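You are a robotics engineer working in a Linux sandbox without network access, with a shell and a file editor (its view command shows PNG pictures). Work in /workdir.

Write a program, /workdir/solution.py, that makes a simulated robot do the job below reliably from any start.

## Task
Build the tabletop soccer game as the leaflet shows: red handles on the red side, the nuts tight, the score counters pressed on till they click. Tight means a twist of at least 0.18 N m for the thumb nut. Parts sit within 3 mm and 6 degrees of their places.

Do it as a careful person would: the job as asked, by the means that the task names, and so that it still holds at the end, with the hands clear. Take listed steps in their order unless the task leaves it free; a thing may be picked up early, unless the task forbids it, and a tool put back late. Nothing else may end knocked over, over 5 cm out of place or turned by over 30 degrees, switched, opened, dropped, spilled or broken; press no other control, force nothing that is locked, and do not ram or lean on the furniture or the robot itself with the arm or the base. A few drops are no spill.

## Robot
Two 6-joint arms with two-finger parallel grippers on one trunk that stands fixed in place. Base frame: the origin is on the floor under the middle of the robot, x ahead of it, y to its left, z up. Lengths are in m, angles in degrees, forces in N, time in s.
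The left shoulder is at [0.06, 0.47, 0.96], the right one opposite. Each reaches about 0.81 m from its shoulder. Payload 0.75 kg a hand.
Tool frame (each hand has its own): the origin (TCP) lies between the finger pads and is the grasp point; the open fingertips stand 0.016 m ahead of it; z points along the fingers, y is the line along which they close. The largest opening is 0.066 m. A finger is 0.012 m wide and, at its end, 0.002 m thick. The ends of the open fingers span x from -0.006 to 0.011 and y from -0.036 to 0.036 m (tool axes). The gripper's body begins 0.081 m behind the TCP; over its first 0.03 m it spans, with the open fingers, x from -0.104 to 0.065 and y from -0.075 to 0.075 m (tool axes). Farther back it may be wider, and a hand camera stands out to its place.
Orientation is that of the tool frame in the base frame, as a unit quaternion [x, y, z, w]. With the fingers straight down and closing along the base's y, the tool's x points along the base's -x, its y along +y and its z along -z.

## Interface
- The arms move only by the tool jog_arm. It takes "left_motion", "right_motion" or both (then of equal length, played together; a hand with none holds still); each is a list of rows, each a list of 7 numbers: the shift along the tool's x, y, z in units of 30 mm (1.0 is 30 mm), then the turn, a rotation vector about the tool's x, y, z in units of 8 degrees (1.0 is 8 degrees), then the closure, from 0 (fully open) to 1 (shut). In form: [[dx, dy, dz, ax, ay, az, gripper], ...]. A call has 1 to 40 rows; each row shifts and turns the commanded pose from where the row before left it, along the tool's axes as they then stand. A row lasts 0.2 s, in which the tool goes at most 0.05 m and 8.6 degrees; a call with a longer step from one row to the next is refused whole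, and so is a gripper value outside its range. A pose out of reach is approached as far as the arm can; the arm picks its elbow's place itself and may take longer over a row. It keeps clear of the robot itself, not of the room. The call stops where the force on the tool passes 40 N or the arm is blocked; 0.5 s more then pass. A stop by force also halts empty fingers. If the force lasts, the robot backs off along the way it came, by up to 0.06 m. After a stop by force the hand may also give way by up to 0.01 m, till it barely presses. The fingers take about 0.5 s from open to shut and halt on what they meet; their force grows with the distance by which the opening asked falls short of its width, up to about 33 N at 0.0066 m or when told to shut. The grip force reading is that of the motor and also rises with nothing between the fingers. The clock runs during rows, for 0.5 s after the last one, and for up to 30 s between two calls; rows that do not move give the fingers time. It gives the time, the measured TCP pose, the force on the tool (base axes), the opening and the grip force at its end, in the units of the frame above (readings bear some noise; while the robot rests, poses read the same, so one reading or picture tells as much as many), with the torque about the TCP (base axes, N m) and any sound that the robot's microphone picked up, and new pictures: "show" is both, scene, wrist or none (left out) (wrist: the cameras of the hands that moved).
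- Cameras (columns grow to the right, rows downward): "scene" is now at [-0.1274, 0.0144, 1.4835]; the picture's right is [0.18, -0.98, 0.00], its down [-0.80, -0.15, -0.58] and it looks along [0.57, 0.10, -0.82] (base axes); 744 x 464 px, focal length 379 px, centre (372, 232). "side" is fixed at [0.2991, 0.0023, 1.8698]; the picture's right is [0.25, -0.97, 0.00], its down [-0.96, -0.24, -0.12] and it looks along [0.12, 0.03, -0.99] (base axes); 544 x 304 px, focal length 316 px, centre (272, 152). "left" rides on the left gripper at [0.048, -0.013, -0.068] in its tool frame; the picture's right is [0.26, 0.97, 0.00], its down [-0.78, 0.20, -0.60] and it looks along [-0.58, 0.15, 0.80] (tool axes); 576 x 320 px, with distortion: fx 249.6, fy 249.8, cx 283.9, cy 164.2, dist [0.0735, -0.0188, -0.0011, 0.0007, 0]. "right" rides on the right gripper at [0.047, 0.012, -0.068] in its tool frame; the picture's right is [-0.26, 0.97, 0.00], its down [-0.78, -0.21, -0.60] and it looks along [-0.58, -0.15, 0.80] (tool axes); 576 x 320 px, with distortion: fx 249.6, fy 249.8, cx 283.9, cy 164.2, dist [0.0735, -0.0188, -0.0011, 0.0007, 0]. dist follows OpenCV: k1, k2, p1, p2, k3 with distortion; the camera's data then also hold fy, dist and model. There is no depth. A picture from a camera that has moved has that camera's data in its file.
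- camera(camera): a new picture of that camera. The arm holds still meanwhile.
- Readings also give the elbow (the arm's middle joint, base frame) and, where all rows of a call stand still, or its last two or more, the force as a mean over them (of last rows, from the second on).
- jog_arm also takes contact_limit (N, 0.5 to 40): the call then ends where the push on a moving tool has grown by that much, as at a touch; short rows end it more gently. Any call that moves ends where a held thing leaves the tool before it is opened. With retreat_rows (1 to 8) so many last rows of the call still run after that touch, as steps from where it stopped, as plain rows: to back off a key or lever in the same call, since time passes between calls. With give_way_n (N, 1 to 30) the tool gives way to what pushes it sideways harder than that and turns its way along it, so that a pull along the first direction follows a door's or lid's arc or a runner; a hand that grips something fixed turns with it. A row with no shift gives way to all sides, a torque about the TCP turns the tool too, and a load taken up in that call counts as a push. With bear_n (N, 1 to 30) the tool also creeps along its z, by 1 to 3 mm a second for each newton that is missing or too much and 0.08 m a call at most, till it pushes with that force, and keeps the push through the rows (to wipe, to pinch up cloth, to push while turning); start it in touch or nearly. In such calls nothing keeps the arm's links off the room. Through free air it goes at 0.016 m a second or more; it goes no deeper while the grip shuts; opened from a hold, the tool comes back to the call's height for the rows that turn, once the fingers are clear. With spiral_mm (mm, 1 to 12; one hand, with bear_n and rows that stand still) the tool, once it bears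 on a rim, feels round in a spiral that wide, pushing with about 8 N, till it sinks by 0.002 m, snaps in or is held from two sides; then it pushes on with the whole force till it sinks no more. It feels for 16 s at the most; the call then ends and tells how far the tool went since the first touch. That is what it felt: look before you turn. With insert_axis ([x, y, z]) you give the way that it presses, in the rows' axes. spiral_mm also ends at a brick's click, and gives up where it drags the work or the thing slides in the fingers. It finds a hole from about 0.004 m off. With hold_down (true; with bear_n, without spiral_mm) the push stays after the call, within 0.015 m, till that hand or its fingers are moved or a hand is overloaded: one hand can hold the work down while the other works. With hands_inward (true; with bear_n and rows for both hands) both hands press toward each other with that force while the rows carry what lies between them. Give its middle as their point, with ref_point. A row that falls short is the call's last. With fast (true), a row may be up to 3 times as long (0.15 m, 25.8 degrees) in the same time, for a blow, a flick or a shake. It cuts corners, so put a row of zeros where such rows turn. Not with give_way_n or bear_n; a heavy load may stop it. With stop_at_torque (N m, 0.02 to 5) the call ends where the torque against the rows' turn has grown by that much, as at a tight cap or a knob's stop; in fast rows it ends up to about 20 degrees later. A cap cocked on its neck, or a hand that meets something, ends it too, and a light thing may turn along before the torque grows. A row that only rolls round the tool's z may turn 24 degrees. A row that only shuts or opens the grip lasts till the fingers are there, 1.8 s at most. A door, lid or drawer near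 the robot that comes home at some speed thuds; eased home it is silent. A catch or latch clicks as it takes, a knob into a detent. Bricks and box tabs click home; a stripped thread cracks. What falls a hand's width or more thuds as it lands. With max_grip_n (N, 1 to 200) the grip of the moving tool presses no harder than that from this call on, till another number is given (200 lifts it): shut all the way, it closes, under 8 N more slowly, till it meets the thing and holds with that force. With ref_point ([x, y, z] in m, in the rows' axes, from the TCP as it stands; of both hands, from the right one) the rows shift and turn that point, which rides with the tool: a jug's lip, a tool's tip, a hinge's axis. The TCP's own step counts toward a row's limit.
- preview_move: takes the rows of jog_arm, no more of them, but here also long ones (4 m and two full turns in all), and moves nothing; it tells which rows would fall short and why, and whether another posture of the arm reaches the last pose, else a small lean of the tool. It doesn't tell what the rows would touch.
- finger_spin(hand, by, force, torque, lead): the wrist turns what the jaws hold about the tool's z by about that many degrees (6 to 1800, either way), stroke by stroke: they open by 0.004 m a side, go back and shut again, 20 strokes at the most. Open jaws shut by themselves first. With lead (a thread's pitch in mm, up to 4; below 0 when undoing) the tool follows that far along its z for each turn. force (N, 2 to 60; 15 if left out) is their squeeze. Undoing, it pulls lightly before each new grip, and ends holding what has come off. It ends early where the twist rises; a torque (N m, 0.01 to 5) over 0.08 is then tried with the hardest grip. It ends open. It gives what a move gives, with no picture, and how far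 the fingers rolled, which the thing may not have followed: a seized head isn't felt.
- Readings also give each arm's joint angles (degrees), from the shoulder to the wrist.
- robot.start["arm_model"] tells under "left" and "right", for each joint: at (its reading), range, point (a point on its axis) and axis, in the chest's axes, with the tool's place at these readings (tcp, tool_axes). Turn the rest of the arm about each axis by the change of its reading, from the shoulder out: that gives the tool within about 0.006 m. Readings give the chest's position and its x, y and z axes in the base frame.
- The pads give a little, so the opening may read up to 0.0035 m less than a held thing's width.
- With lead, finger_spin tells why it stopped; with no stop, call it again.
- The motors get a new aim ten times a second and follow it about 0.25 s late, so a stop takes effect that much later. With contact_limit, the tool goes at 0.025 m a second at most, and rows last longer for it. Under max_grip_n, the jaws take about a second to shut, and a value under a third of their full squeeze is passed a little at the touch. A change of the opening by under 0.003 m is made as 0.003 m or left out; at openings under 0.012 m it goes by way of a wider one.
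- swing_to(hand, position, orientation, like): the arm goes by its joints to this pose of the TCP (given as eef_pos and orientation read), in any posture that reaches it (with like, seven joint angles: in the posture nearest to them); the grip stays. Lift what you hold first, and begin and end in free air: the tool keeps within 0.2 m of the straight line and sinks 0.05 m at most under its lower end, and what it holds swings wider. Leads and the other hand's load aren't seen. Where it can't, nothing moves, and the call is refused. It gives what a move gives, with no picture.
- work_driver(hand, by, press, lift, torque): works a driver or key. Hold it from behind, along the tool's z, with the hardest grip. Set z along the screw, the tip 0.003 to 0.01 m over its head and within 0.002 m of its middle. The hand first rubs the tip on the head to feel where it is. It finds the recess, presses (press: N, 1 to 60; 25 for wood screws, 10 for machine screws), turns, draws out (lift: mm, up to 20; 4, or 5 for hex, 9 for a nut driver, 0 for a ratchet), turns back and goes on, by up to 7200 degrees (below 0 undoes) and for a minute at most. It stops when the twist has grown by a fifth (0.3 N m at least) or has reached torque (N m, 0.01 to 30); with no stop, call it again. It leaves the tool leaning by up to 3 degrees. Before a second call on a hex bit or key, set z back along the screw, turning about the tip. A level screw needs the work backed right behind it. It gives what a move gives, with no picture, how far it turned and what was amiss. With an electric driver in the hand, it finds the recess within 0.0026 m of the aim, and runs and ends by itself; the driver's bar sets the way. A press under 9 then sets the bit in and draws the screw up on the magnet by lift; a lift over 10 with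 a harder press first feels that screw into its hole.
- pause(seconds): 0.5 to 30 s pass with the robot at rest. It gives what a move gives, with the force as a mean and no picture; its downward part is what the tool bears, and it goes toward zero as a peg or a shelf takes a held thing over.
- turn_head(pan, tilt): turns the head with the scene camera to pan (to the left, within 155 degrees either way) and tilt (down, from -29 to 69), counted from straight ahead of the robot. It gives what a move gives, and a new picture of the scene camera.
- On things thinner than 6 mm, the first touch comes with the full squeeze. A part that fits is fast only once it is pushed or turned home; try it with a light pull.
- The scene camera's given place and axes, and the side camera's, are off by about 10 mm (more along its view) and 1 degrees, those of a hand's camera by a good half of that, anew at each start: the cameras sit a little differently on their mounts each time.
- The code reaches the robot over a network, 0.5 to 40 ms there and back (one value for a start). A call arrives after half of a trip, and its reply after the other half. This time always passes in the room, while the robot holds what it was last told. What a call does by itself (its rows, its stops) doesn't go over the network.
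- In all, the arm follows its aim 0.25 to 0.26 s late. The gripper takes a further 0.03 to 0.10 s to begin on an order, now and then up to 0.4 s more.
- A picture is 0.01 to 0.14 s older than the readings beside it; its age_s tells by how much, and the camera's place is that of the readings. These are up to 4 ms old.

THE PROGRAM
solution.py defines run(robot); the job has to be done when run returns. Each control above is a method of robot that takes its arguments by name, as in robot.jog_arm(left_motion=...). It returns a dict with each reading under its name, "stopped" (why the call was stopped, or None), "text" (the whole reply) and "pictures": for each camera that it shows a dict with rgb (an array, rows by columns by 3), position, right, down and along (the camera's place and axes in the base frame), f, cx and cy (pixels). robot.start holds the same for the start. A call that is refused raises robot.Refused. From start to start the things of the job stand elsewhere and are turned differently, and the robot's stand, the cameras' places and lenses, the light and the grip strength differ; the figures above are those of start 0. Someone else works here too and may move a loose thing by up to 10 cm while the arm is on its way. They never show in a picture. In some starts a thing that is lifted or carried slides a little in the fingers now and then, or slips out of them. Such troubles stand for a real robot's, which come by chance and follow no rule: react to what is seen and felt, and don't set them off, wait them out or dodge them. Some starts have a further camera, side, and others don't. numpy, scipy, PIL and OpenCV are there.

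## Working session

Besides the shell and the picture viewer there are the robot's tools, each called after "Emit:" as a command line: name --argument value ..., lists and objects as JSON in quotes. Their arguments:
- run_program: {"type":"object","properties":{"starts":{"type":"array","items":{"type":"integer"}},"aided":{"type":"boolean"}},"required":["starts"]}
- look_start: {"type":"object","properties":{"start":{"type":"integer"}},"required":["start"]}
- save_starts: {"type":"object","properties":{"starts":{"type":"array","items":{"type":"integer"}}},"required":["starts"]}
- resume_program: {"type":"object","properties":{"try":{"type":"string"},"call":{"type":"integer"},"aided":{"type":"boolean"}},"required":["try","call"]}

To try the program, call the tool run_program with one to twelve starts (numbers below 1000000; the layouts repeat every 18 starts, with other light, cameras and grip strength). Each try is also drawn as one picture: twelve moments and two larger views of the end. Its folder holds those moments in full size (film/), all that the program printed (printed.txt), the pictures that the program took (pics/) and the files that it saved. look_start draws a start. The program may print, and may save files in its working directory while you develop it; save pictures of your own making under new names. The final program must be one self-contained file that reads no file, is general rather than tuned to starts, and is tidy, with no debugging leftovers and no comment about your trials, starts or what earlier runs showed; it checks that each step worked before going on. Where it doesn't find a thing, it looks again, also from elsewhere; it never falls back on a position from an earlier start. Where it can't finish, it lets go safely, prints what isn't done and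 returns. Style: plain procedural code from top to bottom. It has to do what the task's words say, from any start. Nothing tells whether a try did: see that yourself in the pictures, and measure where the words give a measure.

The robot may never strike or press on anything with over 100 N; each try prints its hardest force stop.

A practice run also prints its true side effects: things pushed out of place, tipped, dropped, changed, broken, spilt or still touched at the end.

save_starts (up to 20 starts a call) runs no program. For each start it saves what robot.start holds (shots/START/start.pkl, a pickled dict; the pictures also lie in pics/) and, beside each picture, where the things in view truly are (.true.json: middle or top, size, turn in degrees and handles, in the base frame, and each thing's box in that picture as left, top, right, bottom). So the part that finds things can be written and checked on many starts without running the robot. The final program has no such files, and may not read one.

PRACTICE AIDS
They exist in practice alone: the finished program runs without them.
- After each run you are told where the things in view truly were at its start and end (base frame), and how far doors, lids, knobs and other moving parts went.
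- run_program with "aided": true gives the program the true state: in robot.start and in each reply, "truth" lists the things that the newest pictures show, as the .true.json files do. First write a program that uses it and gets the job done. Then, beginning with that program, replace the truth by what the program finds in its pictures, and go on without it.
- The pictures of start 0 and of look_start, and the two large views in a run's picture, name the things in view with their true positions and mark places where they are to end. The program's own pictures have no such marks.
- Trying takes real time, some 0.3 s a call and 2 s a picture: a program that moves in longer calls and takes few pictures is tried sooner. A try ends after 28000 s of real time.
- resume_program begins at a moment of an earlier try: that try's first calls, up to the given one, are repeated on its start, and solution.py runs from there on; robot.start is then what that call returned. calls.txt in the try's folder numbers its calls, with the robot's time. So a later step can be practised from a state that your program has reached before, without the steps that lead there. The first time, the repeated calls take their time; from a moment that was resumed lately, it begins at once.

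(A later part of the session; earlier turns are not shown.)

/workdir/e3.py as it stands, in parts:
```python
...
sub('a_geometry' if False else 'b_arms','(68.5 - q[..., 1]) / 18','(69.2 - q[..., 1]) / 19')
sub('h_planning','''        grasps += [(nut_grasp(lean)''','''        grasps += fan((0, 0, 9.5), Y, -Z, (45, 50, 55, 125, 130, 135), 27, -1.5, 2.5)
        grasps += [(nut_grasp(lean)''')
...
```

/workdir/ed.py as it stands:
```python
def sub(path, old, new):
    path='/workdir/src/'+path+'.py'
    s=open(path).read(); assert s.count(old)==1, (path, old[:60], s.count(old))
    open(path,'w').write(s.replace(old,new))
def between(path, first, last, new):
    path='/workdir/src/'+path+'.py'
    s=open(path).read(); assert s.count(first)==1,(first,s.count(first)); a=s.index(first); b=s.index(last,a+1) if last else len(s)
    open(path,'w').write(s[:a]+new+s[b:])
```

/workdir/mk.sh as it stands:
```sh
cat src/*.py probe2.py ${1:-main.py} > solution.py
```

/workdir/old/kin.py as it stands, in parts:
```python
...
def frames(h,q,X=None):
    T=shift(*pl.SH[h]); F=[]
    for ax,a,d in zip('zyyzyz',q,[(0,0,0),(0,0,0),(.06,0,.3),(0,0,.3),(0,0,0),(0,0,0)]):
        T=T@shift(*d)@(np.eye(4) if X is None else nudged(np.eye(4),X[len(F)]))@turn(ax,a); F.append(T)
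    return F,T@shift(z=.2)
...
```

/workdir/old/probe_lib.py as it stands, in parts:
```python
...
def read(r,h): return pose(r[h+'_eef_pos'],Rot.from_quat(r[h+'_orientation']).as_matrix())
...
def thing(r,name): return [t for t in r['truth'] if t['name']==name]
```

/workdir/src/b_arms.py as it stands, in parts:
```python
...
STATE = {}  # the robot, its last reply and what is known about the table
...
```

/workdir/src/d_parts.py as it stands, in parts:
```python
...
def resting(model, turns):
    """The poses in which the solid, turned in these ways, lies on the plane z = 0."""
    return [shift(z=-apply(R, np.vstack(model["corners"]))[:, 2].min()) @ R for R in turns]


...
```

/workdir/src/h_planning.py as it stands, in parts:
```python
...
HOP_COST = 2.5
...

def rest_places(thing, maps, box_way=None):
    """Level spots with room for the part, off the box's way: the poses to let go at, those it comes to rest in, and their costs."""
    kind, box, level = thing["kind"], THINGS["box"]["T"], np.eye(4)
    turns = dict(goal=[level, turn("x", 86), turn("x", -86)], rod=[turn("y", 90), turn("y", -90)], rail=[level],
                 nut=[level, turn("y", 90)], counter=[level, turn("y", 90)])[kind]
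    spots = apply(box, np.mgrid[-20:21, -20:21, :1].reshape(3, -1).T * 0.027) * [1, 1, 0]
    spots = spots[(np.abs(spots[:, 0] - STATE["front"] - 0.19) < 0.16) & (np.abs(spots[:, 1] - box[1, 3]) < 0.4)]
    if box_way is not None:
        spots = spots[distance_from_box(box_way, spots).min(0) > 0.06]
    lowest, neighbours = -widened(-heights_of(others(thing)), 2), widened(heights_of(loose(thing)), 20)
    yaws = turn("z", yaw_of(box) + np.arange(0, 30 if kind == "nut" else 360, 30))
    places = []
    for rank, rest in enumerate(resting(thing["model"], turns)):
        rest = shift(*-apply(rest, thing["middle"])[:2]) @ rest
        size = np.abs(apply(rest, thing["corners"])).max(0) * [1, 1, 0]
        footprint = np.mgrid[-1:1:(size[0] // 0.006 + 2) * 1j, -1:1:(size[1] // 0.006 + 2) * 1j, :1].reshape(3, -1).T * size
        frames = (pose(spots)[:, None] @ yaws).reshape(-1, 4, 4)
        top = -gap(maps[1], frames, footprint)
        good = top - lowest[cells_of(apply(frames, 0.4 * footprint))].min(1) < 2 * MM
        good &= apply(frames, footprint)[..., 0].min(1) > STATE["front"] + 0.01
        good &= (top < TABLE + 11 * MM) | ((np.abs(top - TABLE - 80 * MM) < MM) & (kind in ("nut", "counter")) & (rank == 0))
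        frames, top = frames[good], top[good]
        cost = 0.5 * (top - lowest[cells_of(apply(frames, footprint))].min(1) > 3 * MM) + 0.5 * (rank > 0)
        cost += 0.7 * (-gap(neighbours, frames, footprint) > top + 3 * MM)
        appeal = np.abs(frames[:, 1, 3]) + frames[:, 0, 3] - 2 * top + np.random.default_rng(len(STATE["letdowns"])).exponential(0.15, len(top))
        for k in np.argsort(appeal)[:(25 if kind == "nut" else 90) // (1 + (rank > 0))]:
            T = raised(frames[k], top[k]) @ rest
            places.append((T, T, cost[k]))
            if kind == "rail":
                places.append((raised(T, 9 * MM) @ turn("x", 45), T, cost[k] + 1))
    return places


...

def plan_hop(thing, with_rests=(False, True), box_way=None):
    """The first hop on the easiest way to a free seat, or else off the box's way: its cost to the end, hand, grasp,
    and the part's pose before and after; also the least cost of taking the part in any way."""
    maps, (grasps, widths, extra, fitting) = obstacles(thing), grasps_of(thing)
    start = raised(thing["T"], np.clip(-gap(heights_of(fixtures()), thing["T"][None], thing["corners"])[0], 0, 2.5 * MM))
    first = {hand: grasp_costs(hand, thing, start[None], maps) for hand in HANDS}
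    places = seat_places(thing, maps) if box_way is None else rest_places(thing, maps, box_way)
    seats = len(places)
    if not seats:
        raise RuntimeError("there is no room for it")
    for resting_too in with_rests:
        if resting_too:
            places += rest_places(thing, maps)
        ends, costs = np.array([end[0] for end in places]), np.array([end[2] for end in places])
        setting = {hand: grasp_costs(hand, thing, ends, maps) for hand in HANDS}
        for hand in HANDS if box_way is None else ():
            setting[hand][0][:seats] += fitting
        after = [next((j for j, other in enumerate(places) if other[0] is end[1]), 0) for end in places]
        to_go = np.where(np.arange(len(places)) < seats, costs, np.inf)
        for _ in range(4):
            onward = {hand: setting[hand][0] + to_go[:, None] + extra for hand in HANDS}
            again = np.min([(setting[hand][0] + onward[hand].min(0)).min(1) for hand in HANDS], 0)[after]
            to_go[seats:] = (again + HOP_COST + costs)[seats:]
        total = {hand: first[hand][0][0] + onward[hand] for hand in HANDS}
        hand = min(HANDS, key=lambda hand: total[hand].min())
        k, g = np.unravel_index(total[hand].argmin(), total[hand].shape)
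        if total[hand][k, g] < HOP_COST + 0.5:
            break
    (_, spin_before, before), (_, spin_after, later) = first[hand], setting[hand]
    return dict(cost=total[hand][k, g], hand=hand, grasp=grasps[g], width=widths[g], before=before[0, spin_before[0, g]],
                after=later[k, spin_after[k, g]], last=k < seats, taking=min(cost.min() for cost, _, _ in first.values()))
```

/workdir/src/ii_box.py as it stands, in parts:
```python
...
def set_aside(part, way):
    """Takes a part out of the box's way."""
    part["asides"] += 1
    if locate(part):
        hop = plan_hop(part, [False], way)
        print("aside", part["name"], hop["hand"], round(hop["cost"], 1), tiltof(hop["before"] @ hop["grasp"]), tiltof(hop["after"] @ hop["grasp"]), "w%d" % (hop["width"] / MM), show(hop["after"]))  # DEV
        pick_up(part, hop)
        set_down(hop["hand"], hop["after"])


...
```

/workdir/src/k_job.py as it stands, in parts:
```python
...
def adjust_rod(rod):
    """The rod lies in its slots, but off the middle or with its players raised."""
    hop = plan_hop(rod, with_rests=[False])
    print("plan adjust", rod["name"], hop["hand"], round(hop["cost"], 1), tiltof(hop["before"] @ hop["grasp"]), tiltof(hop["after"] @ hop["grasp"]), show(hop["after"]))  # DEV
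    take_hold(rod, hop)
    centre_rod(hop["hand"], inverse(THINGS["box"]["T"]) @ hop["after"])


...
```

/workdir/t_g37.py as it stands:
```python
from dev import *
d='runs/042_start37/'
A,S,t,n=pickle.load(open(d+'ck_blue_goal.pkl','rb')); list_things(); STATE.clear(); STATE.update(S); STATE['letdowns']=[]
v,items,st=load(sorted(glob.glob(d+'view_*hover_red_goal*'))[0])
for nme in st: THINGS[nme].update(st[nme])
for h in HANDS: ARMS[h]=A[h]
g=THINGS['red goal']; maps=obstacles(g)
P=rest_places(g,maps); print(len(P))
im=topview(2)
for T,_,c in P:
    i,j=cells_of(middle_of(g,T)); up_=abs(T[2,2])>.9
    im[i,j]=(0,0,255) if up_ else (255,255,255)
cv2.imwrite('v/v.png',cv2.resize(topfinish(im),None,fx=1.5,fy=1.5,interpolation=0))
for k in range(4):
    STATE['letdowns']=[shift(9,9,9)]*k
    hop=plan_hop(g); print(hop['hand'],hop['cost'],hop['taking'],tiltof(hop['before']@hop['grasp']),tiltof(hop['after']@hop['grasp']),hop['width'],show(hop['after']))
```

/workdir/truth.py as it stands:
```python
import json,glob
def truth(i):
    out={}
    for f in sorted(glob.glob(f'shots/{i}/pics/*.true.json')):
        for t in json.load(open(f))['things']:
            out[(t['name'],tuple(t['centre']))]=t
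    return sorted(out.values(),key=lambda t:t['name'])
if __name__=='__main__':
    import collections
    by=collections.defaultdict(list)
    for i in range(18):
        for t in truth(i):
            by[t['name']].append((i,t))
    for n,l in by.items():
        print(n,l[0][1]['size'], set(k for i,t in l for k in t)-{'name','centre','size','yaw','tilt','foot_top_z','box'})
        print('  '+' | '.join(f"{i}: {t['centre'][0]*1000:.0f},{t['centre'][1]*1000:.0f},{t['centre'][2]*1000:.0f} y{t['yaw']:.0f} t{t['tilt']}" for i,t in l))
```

View /workdir/v/v.png

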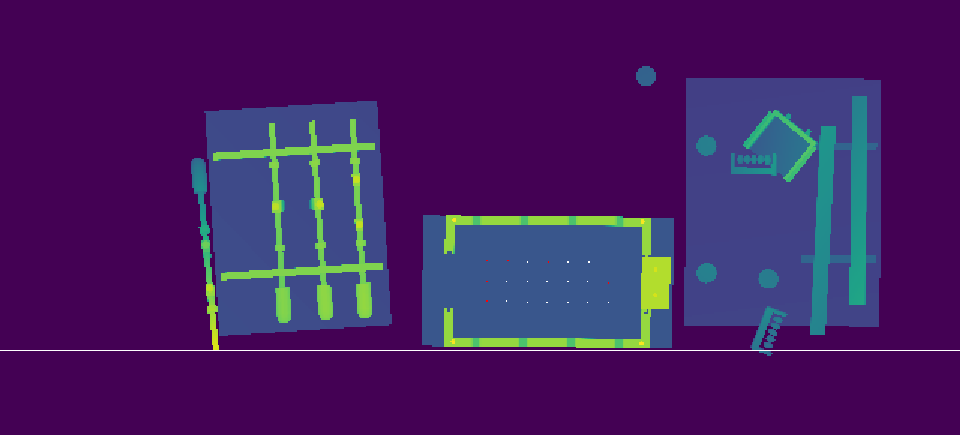

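```bash
cd /workdir && cat > e1.py <<'E'
from ed import *
sub('h_planning','''def rest_places(thing, maps, box_way=None):
    """Level spots with room for the part, off the box's way: the poses to let go at, those it comes to rest in, and their costs."""''','''def rest_places(thing, maps, box_way=None, scatter=0.15):
    """Level spots with room for the part, off the box's way: the poses to let go at, those it comes to rest in, and their costs.
    With little scatter they are drawn from where both hands reach, with much from anywhere."""''')
sub('h_planning','''        appeal = np.abs(frames[:, 1, 3]) + frames[:, 0, 3] - 2 * top + np.random.default_rng(len(STATE["letdowns"])).exponential(0.15, len(top))
''','''        appeal = np.abs(frames[:, 1, 3]) + frames[:, 0, 3] - 2 * top + random.exponential(scatter, len(top))
''')
sub('h_planning','''    places = []
    for rank, rest in enumerate(resting(thing["model"], turns)):''','''    places, random = [], np.random.default_rng(len(STATE["letdowns"]))
    for rank, rest in enumerate(resting(thing["model"], turns)):''')
sub('h_planning','def plan_hop(thing, with_rests=(False, True), box_way=None):','def plan_hop(thing, with_rests=True, box_way=None):')
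sub('h_planning','''    for resting_too in with_rests:
        if resting_too:
            places += rest_places(thing, maps)
''','''    for scatter, good_enough in ((0, HOP_COST + 0.5), (0.15, 4.5 * HOP_COST), (20, np.inf)):
        if scatter:
            places += rest_places(thing, maps, scatter=scatter)
''')
sub('h_planning','if total[hand][k, g] < HOP_COST + 0.5:','if total[hand][k, g] < good_enough or not with_rests:')
sub('k_job','with_rests=[False]','with_rests=False')
sub('ii_box','plan_hop(part, [False], way)','plan_hop(part, with_rests=False, box_way=way)')
E
python e1.py; time python t_g37.py; (python t_plan.py 0 1 2 3 4 5 6 7 8 > /tmp/p1.txt 2>&1 &) ; python t_plan.py 9 10 11 12 13 14 15 16 17 > /tmp/p2.txt 2>&1; sleep 20; cat /tmp/p1.txt /tmp/p2.txt | cut -c1-420
```

```text
180
right 10.26931846409678 0.0489009248066332 37 50 0.009000000000000001 (518.0 -65.2 740.0 yaw 89.5 tilt 0.0)
right 11.349774015677896 0.0489009248066332 37 50 0.009000000000000001 (489.5 -226.9 745.9 yaw 89.5 tilt 0.0)
right 10.83869192996529 0.0489009248066332 37 50 0.009000000000000001 (571.2 -146.7 740.0 yaw 89.5 tilt 0.0)
right 11.0027612868248 0.0489009248066332 37 50 0.009000000000000001 (443.7 -207.5 746.0 yaw -0.5 tilt 0.0)
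0 box (479.0 80.0 740.0 yaw 74.0 tilt 0.0) studs [0.62 0.55 0.61 0.45]
   4s rg R21/20(0.3) | bg R20/20(2.9) L10/10 | rkr L30/30(0.6) | bkr L9/0(0.1) | rsr L10/10(0.2) | bsr L11/10(0.1) | r1 R19/0(6.3) R15/15 | r2 R20/15(5.0) | n1 R15/15(1.5) | n2 R10/10(0.9) | n3 R10/10(3.1) L0/0 | rc R35/50(5.6) R0/0 | bc R33/60(6.1) L0/0
  (lost red goal)1 box (470.0 20.0 740.0 yaw -90.0 tilt 0.0) studs [0.46 0.59 0.49 0.61]
   5s bg R4/0(0.0) | rkr L9/0(0.1) | bkr L31/33(2.2) | rsr L31/30(0.7) | bsr L13/18(1.7) | r1 R22/15(0.6) | r2 R19/15(3.4) | n1 R0/0(-0.0) | n2 R10/10(0.7) | n3 R10/10(2.7) L0/0 | n4 R40/40(17.4) L5/5 | rc R21/30(4.1) L0/0 | bc R7/0(8.3) R50/40 R0/0
  (lost red goal)2 box (376.0 70.0 740.0 yaw -90.0 tilt 0.0) studs [0.36 0.48 0.48 0.57]
   5s bg R9/10(0.1) | rkr L9/0(0.1) | bkr L22/20(0.4) | rsr L0/0(0.0) | bsr L7/15(6.0) spin59 L30/30 | r1 R23/15(1.3) | n1 R30/30(3.3) R0/0 | n2 R5/5(0.1) | n3 R10/10(5.4) L0/0 | rc R4/10(8.2) L10/10 L0/0 | bc R10/0(9.1) R40/50 R0/0
3 box (396.0 40.0 740.0 yaw 82.0 tilt 0.0) studs [0.55 0.46 0.54 0.4 ]
   3s rg R11/10(0.1) | bg R1/0(2.5) L0/0 | rkr L23/20(1.0) | bkr L4/0(0.0) | rsr L3/0(0.0) | bsr L10/10(0.1) | r1 R31/15(2.6) | r2 R28/15(6.0) | n1 R5/5(0.3) | n2 R0/0(-0.0) | rc R28/40(22.5) R40/50 R10/10 | bc R44/50(6.2) L0/0
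  (lost red counter)4 box (370.0 30.0 740.0 yaw -90.0 tilt 0.0) studs [0.39 0.5  0.44 0.54]
   3s rg R12/10(2.6) L0/0 | bg R4/0(0.0) | rkr L4/0(0.0) | bkr L12/18(0.6) | rsr L3/0(0.0) | bsr L2/0(0.0) | r1 R26/15(1.0) | r2 R15/15(0.7) | n1 R10/10(1.3) | n2 R0/0(0.2) | n3 R0/0(3.2) L0/0 | n4 R0/0(3.3) L0/0 | bc R2/0(0.0)
5 box (365.0 150.0 740.0 yaw -90.0 tilt 0.0) studs [0.3  0.43 0.5  0.59]
   4s rg R28/30(3.1) L0/0 | bg R4/0(0.0) | rkr L8/0(0.1) | bkr L10/0(0.2) | rsr L3/0(0.0) | bsr L2/0(0.0) | r1 R12/15(0.2) | r2 R20/20(0.4) | n1 R20/20(2.7) | n2 R15/15(1.6) | n3 R10/10(3.0) L5/5 | n4 R15/15(3.1) L5/5 | rc R38/50(5.1) L0/0 | bc R10/0(9.0) R40/50 L0/0
6 box (371.0 210.0 740.0 yaw -90.0 tilt 0.0) studs [0.27 0.41 0.45 0.55]
   4s rg R30/30(3.1) L0/0 | bg R31/30(0.7) | rkr L9/0(0.1) | bkr L0/0(0.0) | rsr L3/0(0.0) | bsr L1/0(0.0) | r1 R32/48(8.8) R15/15 | r2 R33/30(7.4) | n1 R40/40(6.4) R10/10 | n2 R15/15(2.9) L5/5 | n3 R10/10(2.8) L5/5 | rc R6/0(3.6) L20/20 | bc L36/60(6.4) L0/0
7 box (370.0 170.0 740.0 yaw -98.0 tilt 0.0) studs [0.3  0.45 0.46 0.57]
   5s rg R27/30(3.0) L0/0 | bg R8/10(0.1) | rkr L2/0(0.0) | bkr L2/0(0.0) | rsr L4/0(0.0) | bsr L2/0(0.1) | r1 R22/15(1.8) | r2 R6/0(5.3) R20/20 | n1 R20/20(2.4) | n2 R15/15(1.3) | n3 R5/5(2.6) L0/0 | n4 R15/15(2.8) L0/0 | rc R3/0(10.0) R40/50 L10/10 | bc R40/40(4.3) R10/10
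8 box (370.0 20.0 740.0 yaw 90.0 tilt 0.0) studs [0.54 0.43 0.51 0.4 ]
   3s rg R10/10(0.1) | bg R7/0(2.6) L0/0 | rkr L22/18(1.3) | bkr L9/0(0.2) | rsr L4/0(0.0) | bsr L10/10(0.1) | r1 R30/15(3.5) | r2 R18/15(0.4) | n1 R10/10(1.1) | n2 R0/0(-0.0) | n3 R20/20(2.5) | rc R14/10(0.1) | bc R39/50(5.0) L10/10
rss 206
9 box (417.0 110.0 740.0 yaw -90.0 tilt 0.0) studs [0.36 0.5  0.53 0.63]
   6s rg R38/40(4.0) L0/0 | bg R4/0(0.1) | rkr L8/0(0.1) | bkr L11/10(0.2) | rsr L4/0(0.0) | bsr L0/0(0.0) | r1 R30/15(6.5) | r2 R22/20(2.1) | n1 R40/40(4.4) R0/0 | n2 R20/20(3.1) | n3 R30/30(4.4) L10/10 | n4 R30/30(4.4) L10/10 | rc R22/20(9.5) R40/50 L10/10 | bc R7/0(8.6) R40/50 R0/0
  (lost blue goal)10 box (417.0 20.0 740.0 yaw -90.0 tilt 0.0) studs [0.43 0.55 0.46 0.57]
   3s rg R18/20(2.7) L0/0 | rkr L7/0(0.1) | bkr L22/25(1.2) | rsr L20/20(0.3) | bsr L6/10(0.1) | r1 R19/15(0.4) | r2 R16/15(0.4) | n1 R10/10(0.9) | n2 R0/0(0.1) | rc R16/10(11.2) R40/50 L20/20 | bc R32/60(5.8) R20/20
11 box (379.0 50.0 740.0 yaw -90.0 tilt 0.0) studs [0.38 0.5  0.46 0.56]
   4s rg R6/0(2.6) L0/0 | bg R5/0(0.0) | rkr L7/0(0.1) | bkr L14/18(0.6) | rsr L2/0(0.0) | bsr L1/0(0.0) | r1 R25/15(0.9) | r2 R34/20(5.8) R15/15 | n1 R10/10(1.2) | n2 R0/0(0.0) | n3 R25/25(3.6) L5/5 | rc R9/10(10.1) R40/50 L10/10 | bc R44/50(5.2) R20/20
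  (lost blue keeper rod)12 box (370.0 40.0 740.0 yaw 90.0 tilt 0.0) studs [0.55 0.45 0.5  0.38]
   5s rg R7/10(0.0) | bg R5/0(2.5) L0/0 | rkr L31/30(0.7) | rsr L2/0(0.0) | bsr L2/0(0.0) | r1 R22/15(3.8) | r2 R16/15(0.4) | n1 R15/15(1.4) | n2 R0/0(-0.0) | n3 R20/20(3.5) L5/5 | n4 R20/20(3.5) L5/5 | rc R15/50(25.2) R40/50 R10/10 | bc R30/30(5.7) L10/10
13 box (419.0 70.0 740.0 yaw -90.0 tilt 0.0) studs [0.39 0.52 0.5  0.6 ]
   3s rg R23/20(3.8) L0/0 | bg R1/0(0.0) | rkr L8/0(0.1) | bkr L30/30(0.6) | rsr L1/0(0.0) | bsr L2/0(0.0) | r1 R19/15(0.5) | r2 R20/15(0.5) | n1 R5/5(0.1) | n2 R10/10(0.6) | n3 R40/40(4.3) L5/5 | rc R3/10(10.9) R40/50 L30/30 | bc R2/0(0.0)
14 box (380.0 90.0 740.0 yaw -106.0 tilt 0.0) studs [0.36 0.52 0.51 0.55]
   4s rg R15/0(2.9) L0/0 | bg R2/0(0.0) | rkr L6/0(0.1) | bkr L13/10(0.1) | rsr L4/0(0.0) | bsr L10/10(0.1) | r1 R20/15(3.2) | r2 R18/15(0.9) | n1 R10/10(0.6) | n2 R0/0(0.0) | n3 R0/0(3.0) L0/0 | rc R34/50(5.3) L0/0 | bc R10/0(9.3) R40/50 R0/0
15 box (370.0 30.0 740.0 yaw -90.0 tilt 0.0) studs [0.39 0.5  0.44 0.54]
   6s rg R8/10(2.6) L0/0 | bg R5/0(0.0) | rkr L4/0(0.0) | bkr L16/18(0.7) | rsr L3/30(7.2) spin59 R25/25 spin29 R25/25 | bsr L2/0(0.0) | r1 R24/15(4.4) | r2 R27/15(3.7) | n1 R15/15(1.7) | n2 R0/0(0.1) | n3 R25/25(3.4) | n4 R20/20(3.5) L5/5 | rc R7/0(9.1) R40/50 L10/10 | bc R35/40(4.1) R0/0
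16 box (365.0 60.0 740.0 yaw -98.0 tilt 0.0) studs [0.37 0.5  0.47 0.54]
   4s rg R3/0(2.5) L0/0 | bg R1/0(0.0) | rkr L9/0(0.1) | bkr L14/10(0.3) | rsr L1/0(0.0) | bsr L0/0(0.0) | r1 R22/45(14.5) R15/15 | r2 R31/30(3.8) | n1 R0/0(-0.0) | n2 R5/5(0.2) | n3 R0/0(3.0) L0/0 | rc R8/0(9.0) R40/50 L0/0 | bc R35/40(4.0) R0/0
  (lost red goal)17 box (472.0 90.0 740.0 yaw -106.0 tilt 0.0) studs [0.44 0.59 0.55 0.62]
   4s bg R3/0(0.0) | rkr L7/0(0.1) | bkr L20/20(0.4) | rsr L9/10(0.1) | bsr L11/10(0.3) | r1 R21/15(7.6) | r2 R17/15(1.0) | n1 R20/20(2.7) | n2 R40/40(4.4) L0/0 | n3 R15/15(1.3) | rc R19/20(10.8) R40/50 L0/0 | bc R5/0(1.5)
rss 205
real	0m6.236s
user	0m6.470s
sys	0m0.328s
```

```bash
cd /workdir && (time python t_fake.py 5) 2>&1 | tail -12 | cut -c1-150; cp -r src old/src_043; sh mk.sh m_0.py; python -c "import ast;ast.parse(open('solution.py').read())"; df -h /workdir | tail -1
```

```text
==  blue_keeper_rod 1744 2370 cpu 53
look red striker rod 1.8 (365.0 118.0 796.0 yaw -90.0 tilt 0.0)
seating red striker rod: across 0.0 above 0.0
==  red_striker_rod 1747 2374 cpu 53
look blue striker rod 1.8 (365.0 182.0 796.0 yaw 90.0 tilt 0.0)
seating blue striker rod: across 0.0 above 0.0
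==  blue_striker_rod 1750 2379 cpu 53
['box', 'board', 'rack'] 204

real	0m40.263s
user	0m52.921s
sys	0m0.375s
/dev/vda        252G  6.8G   75G   9% /
```

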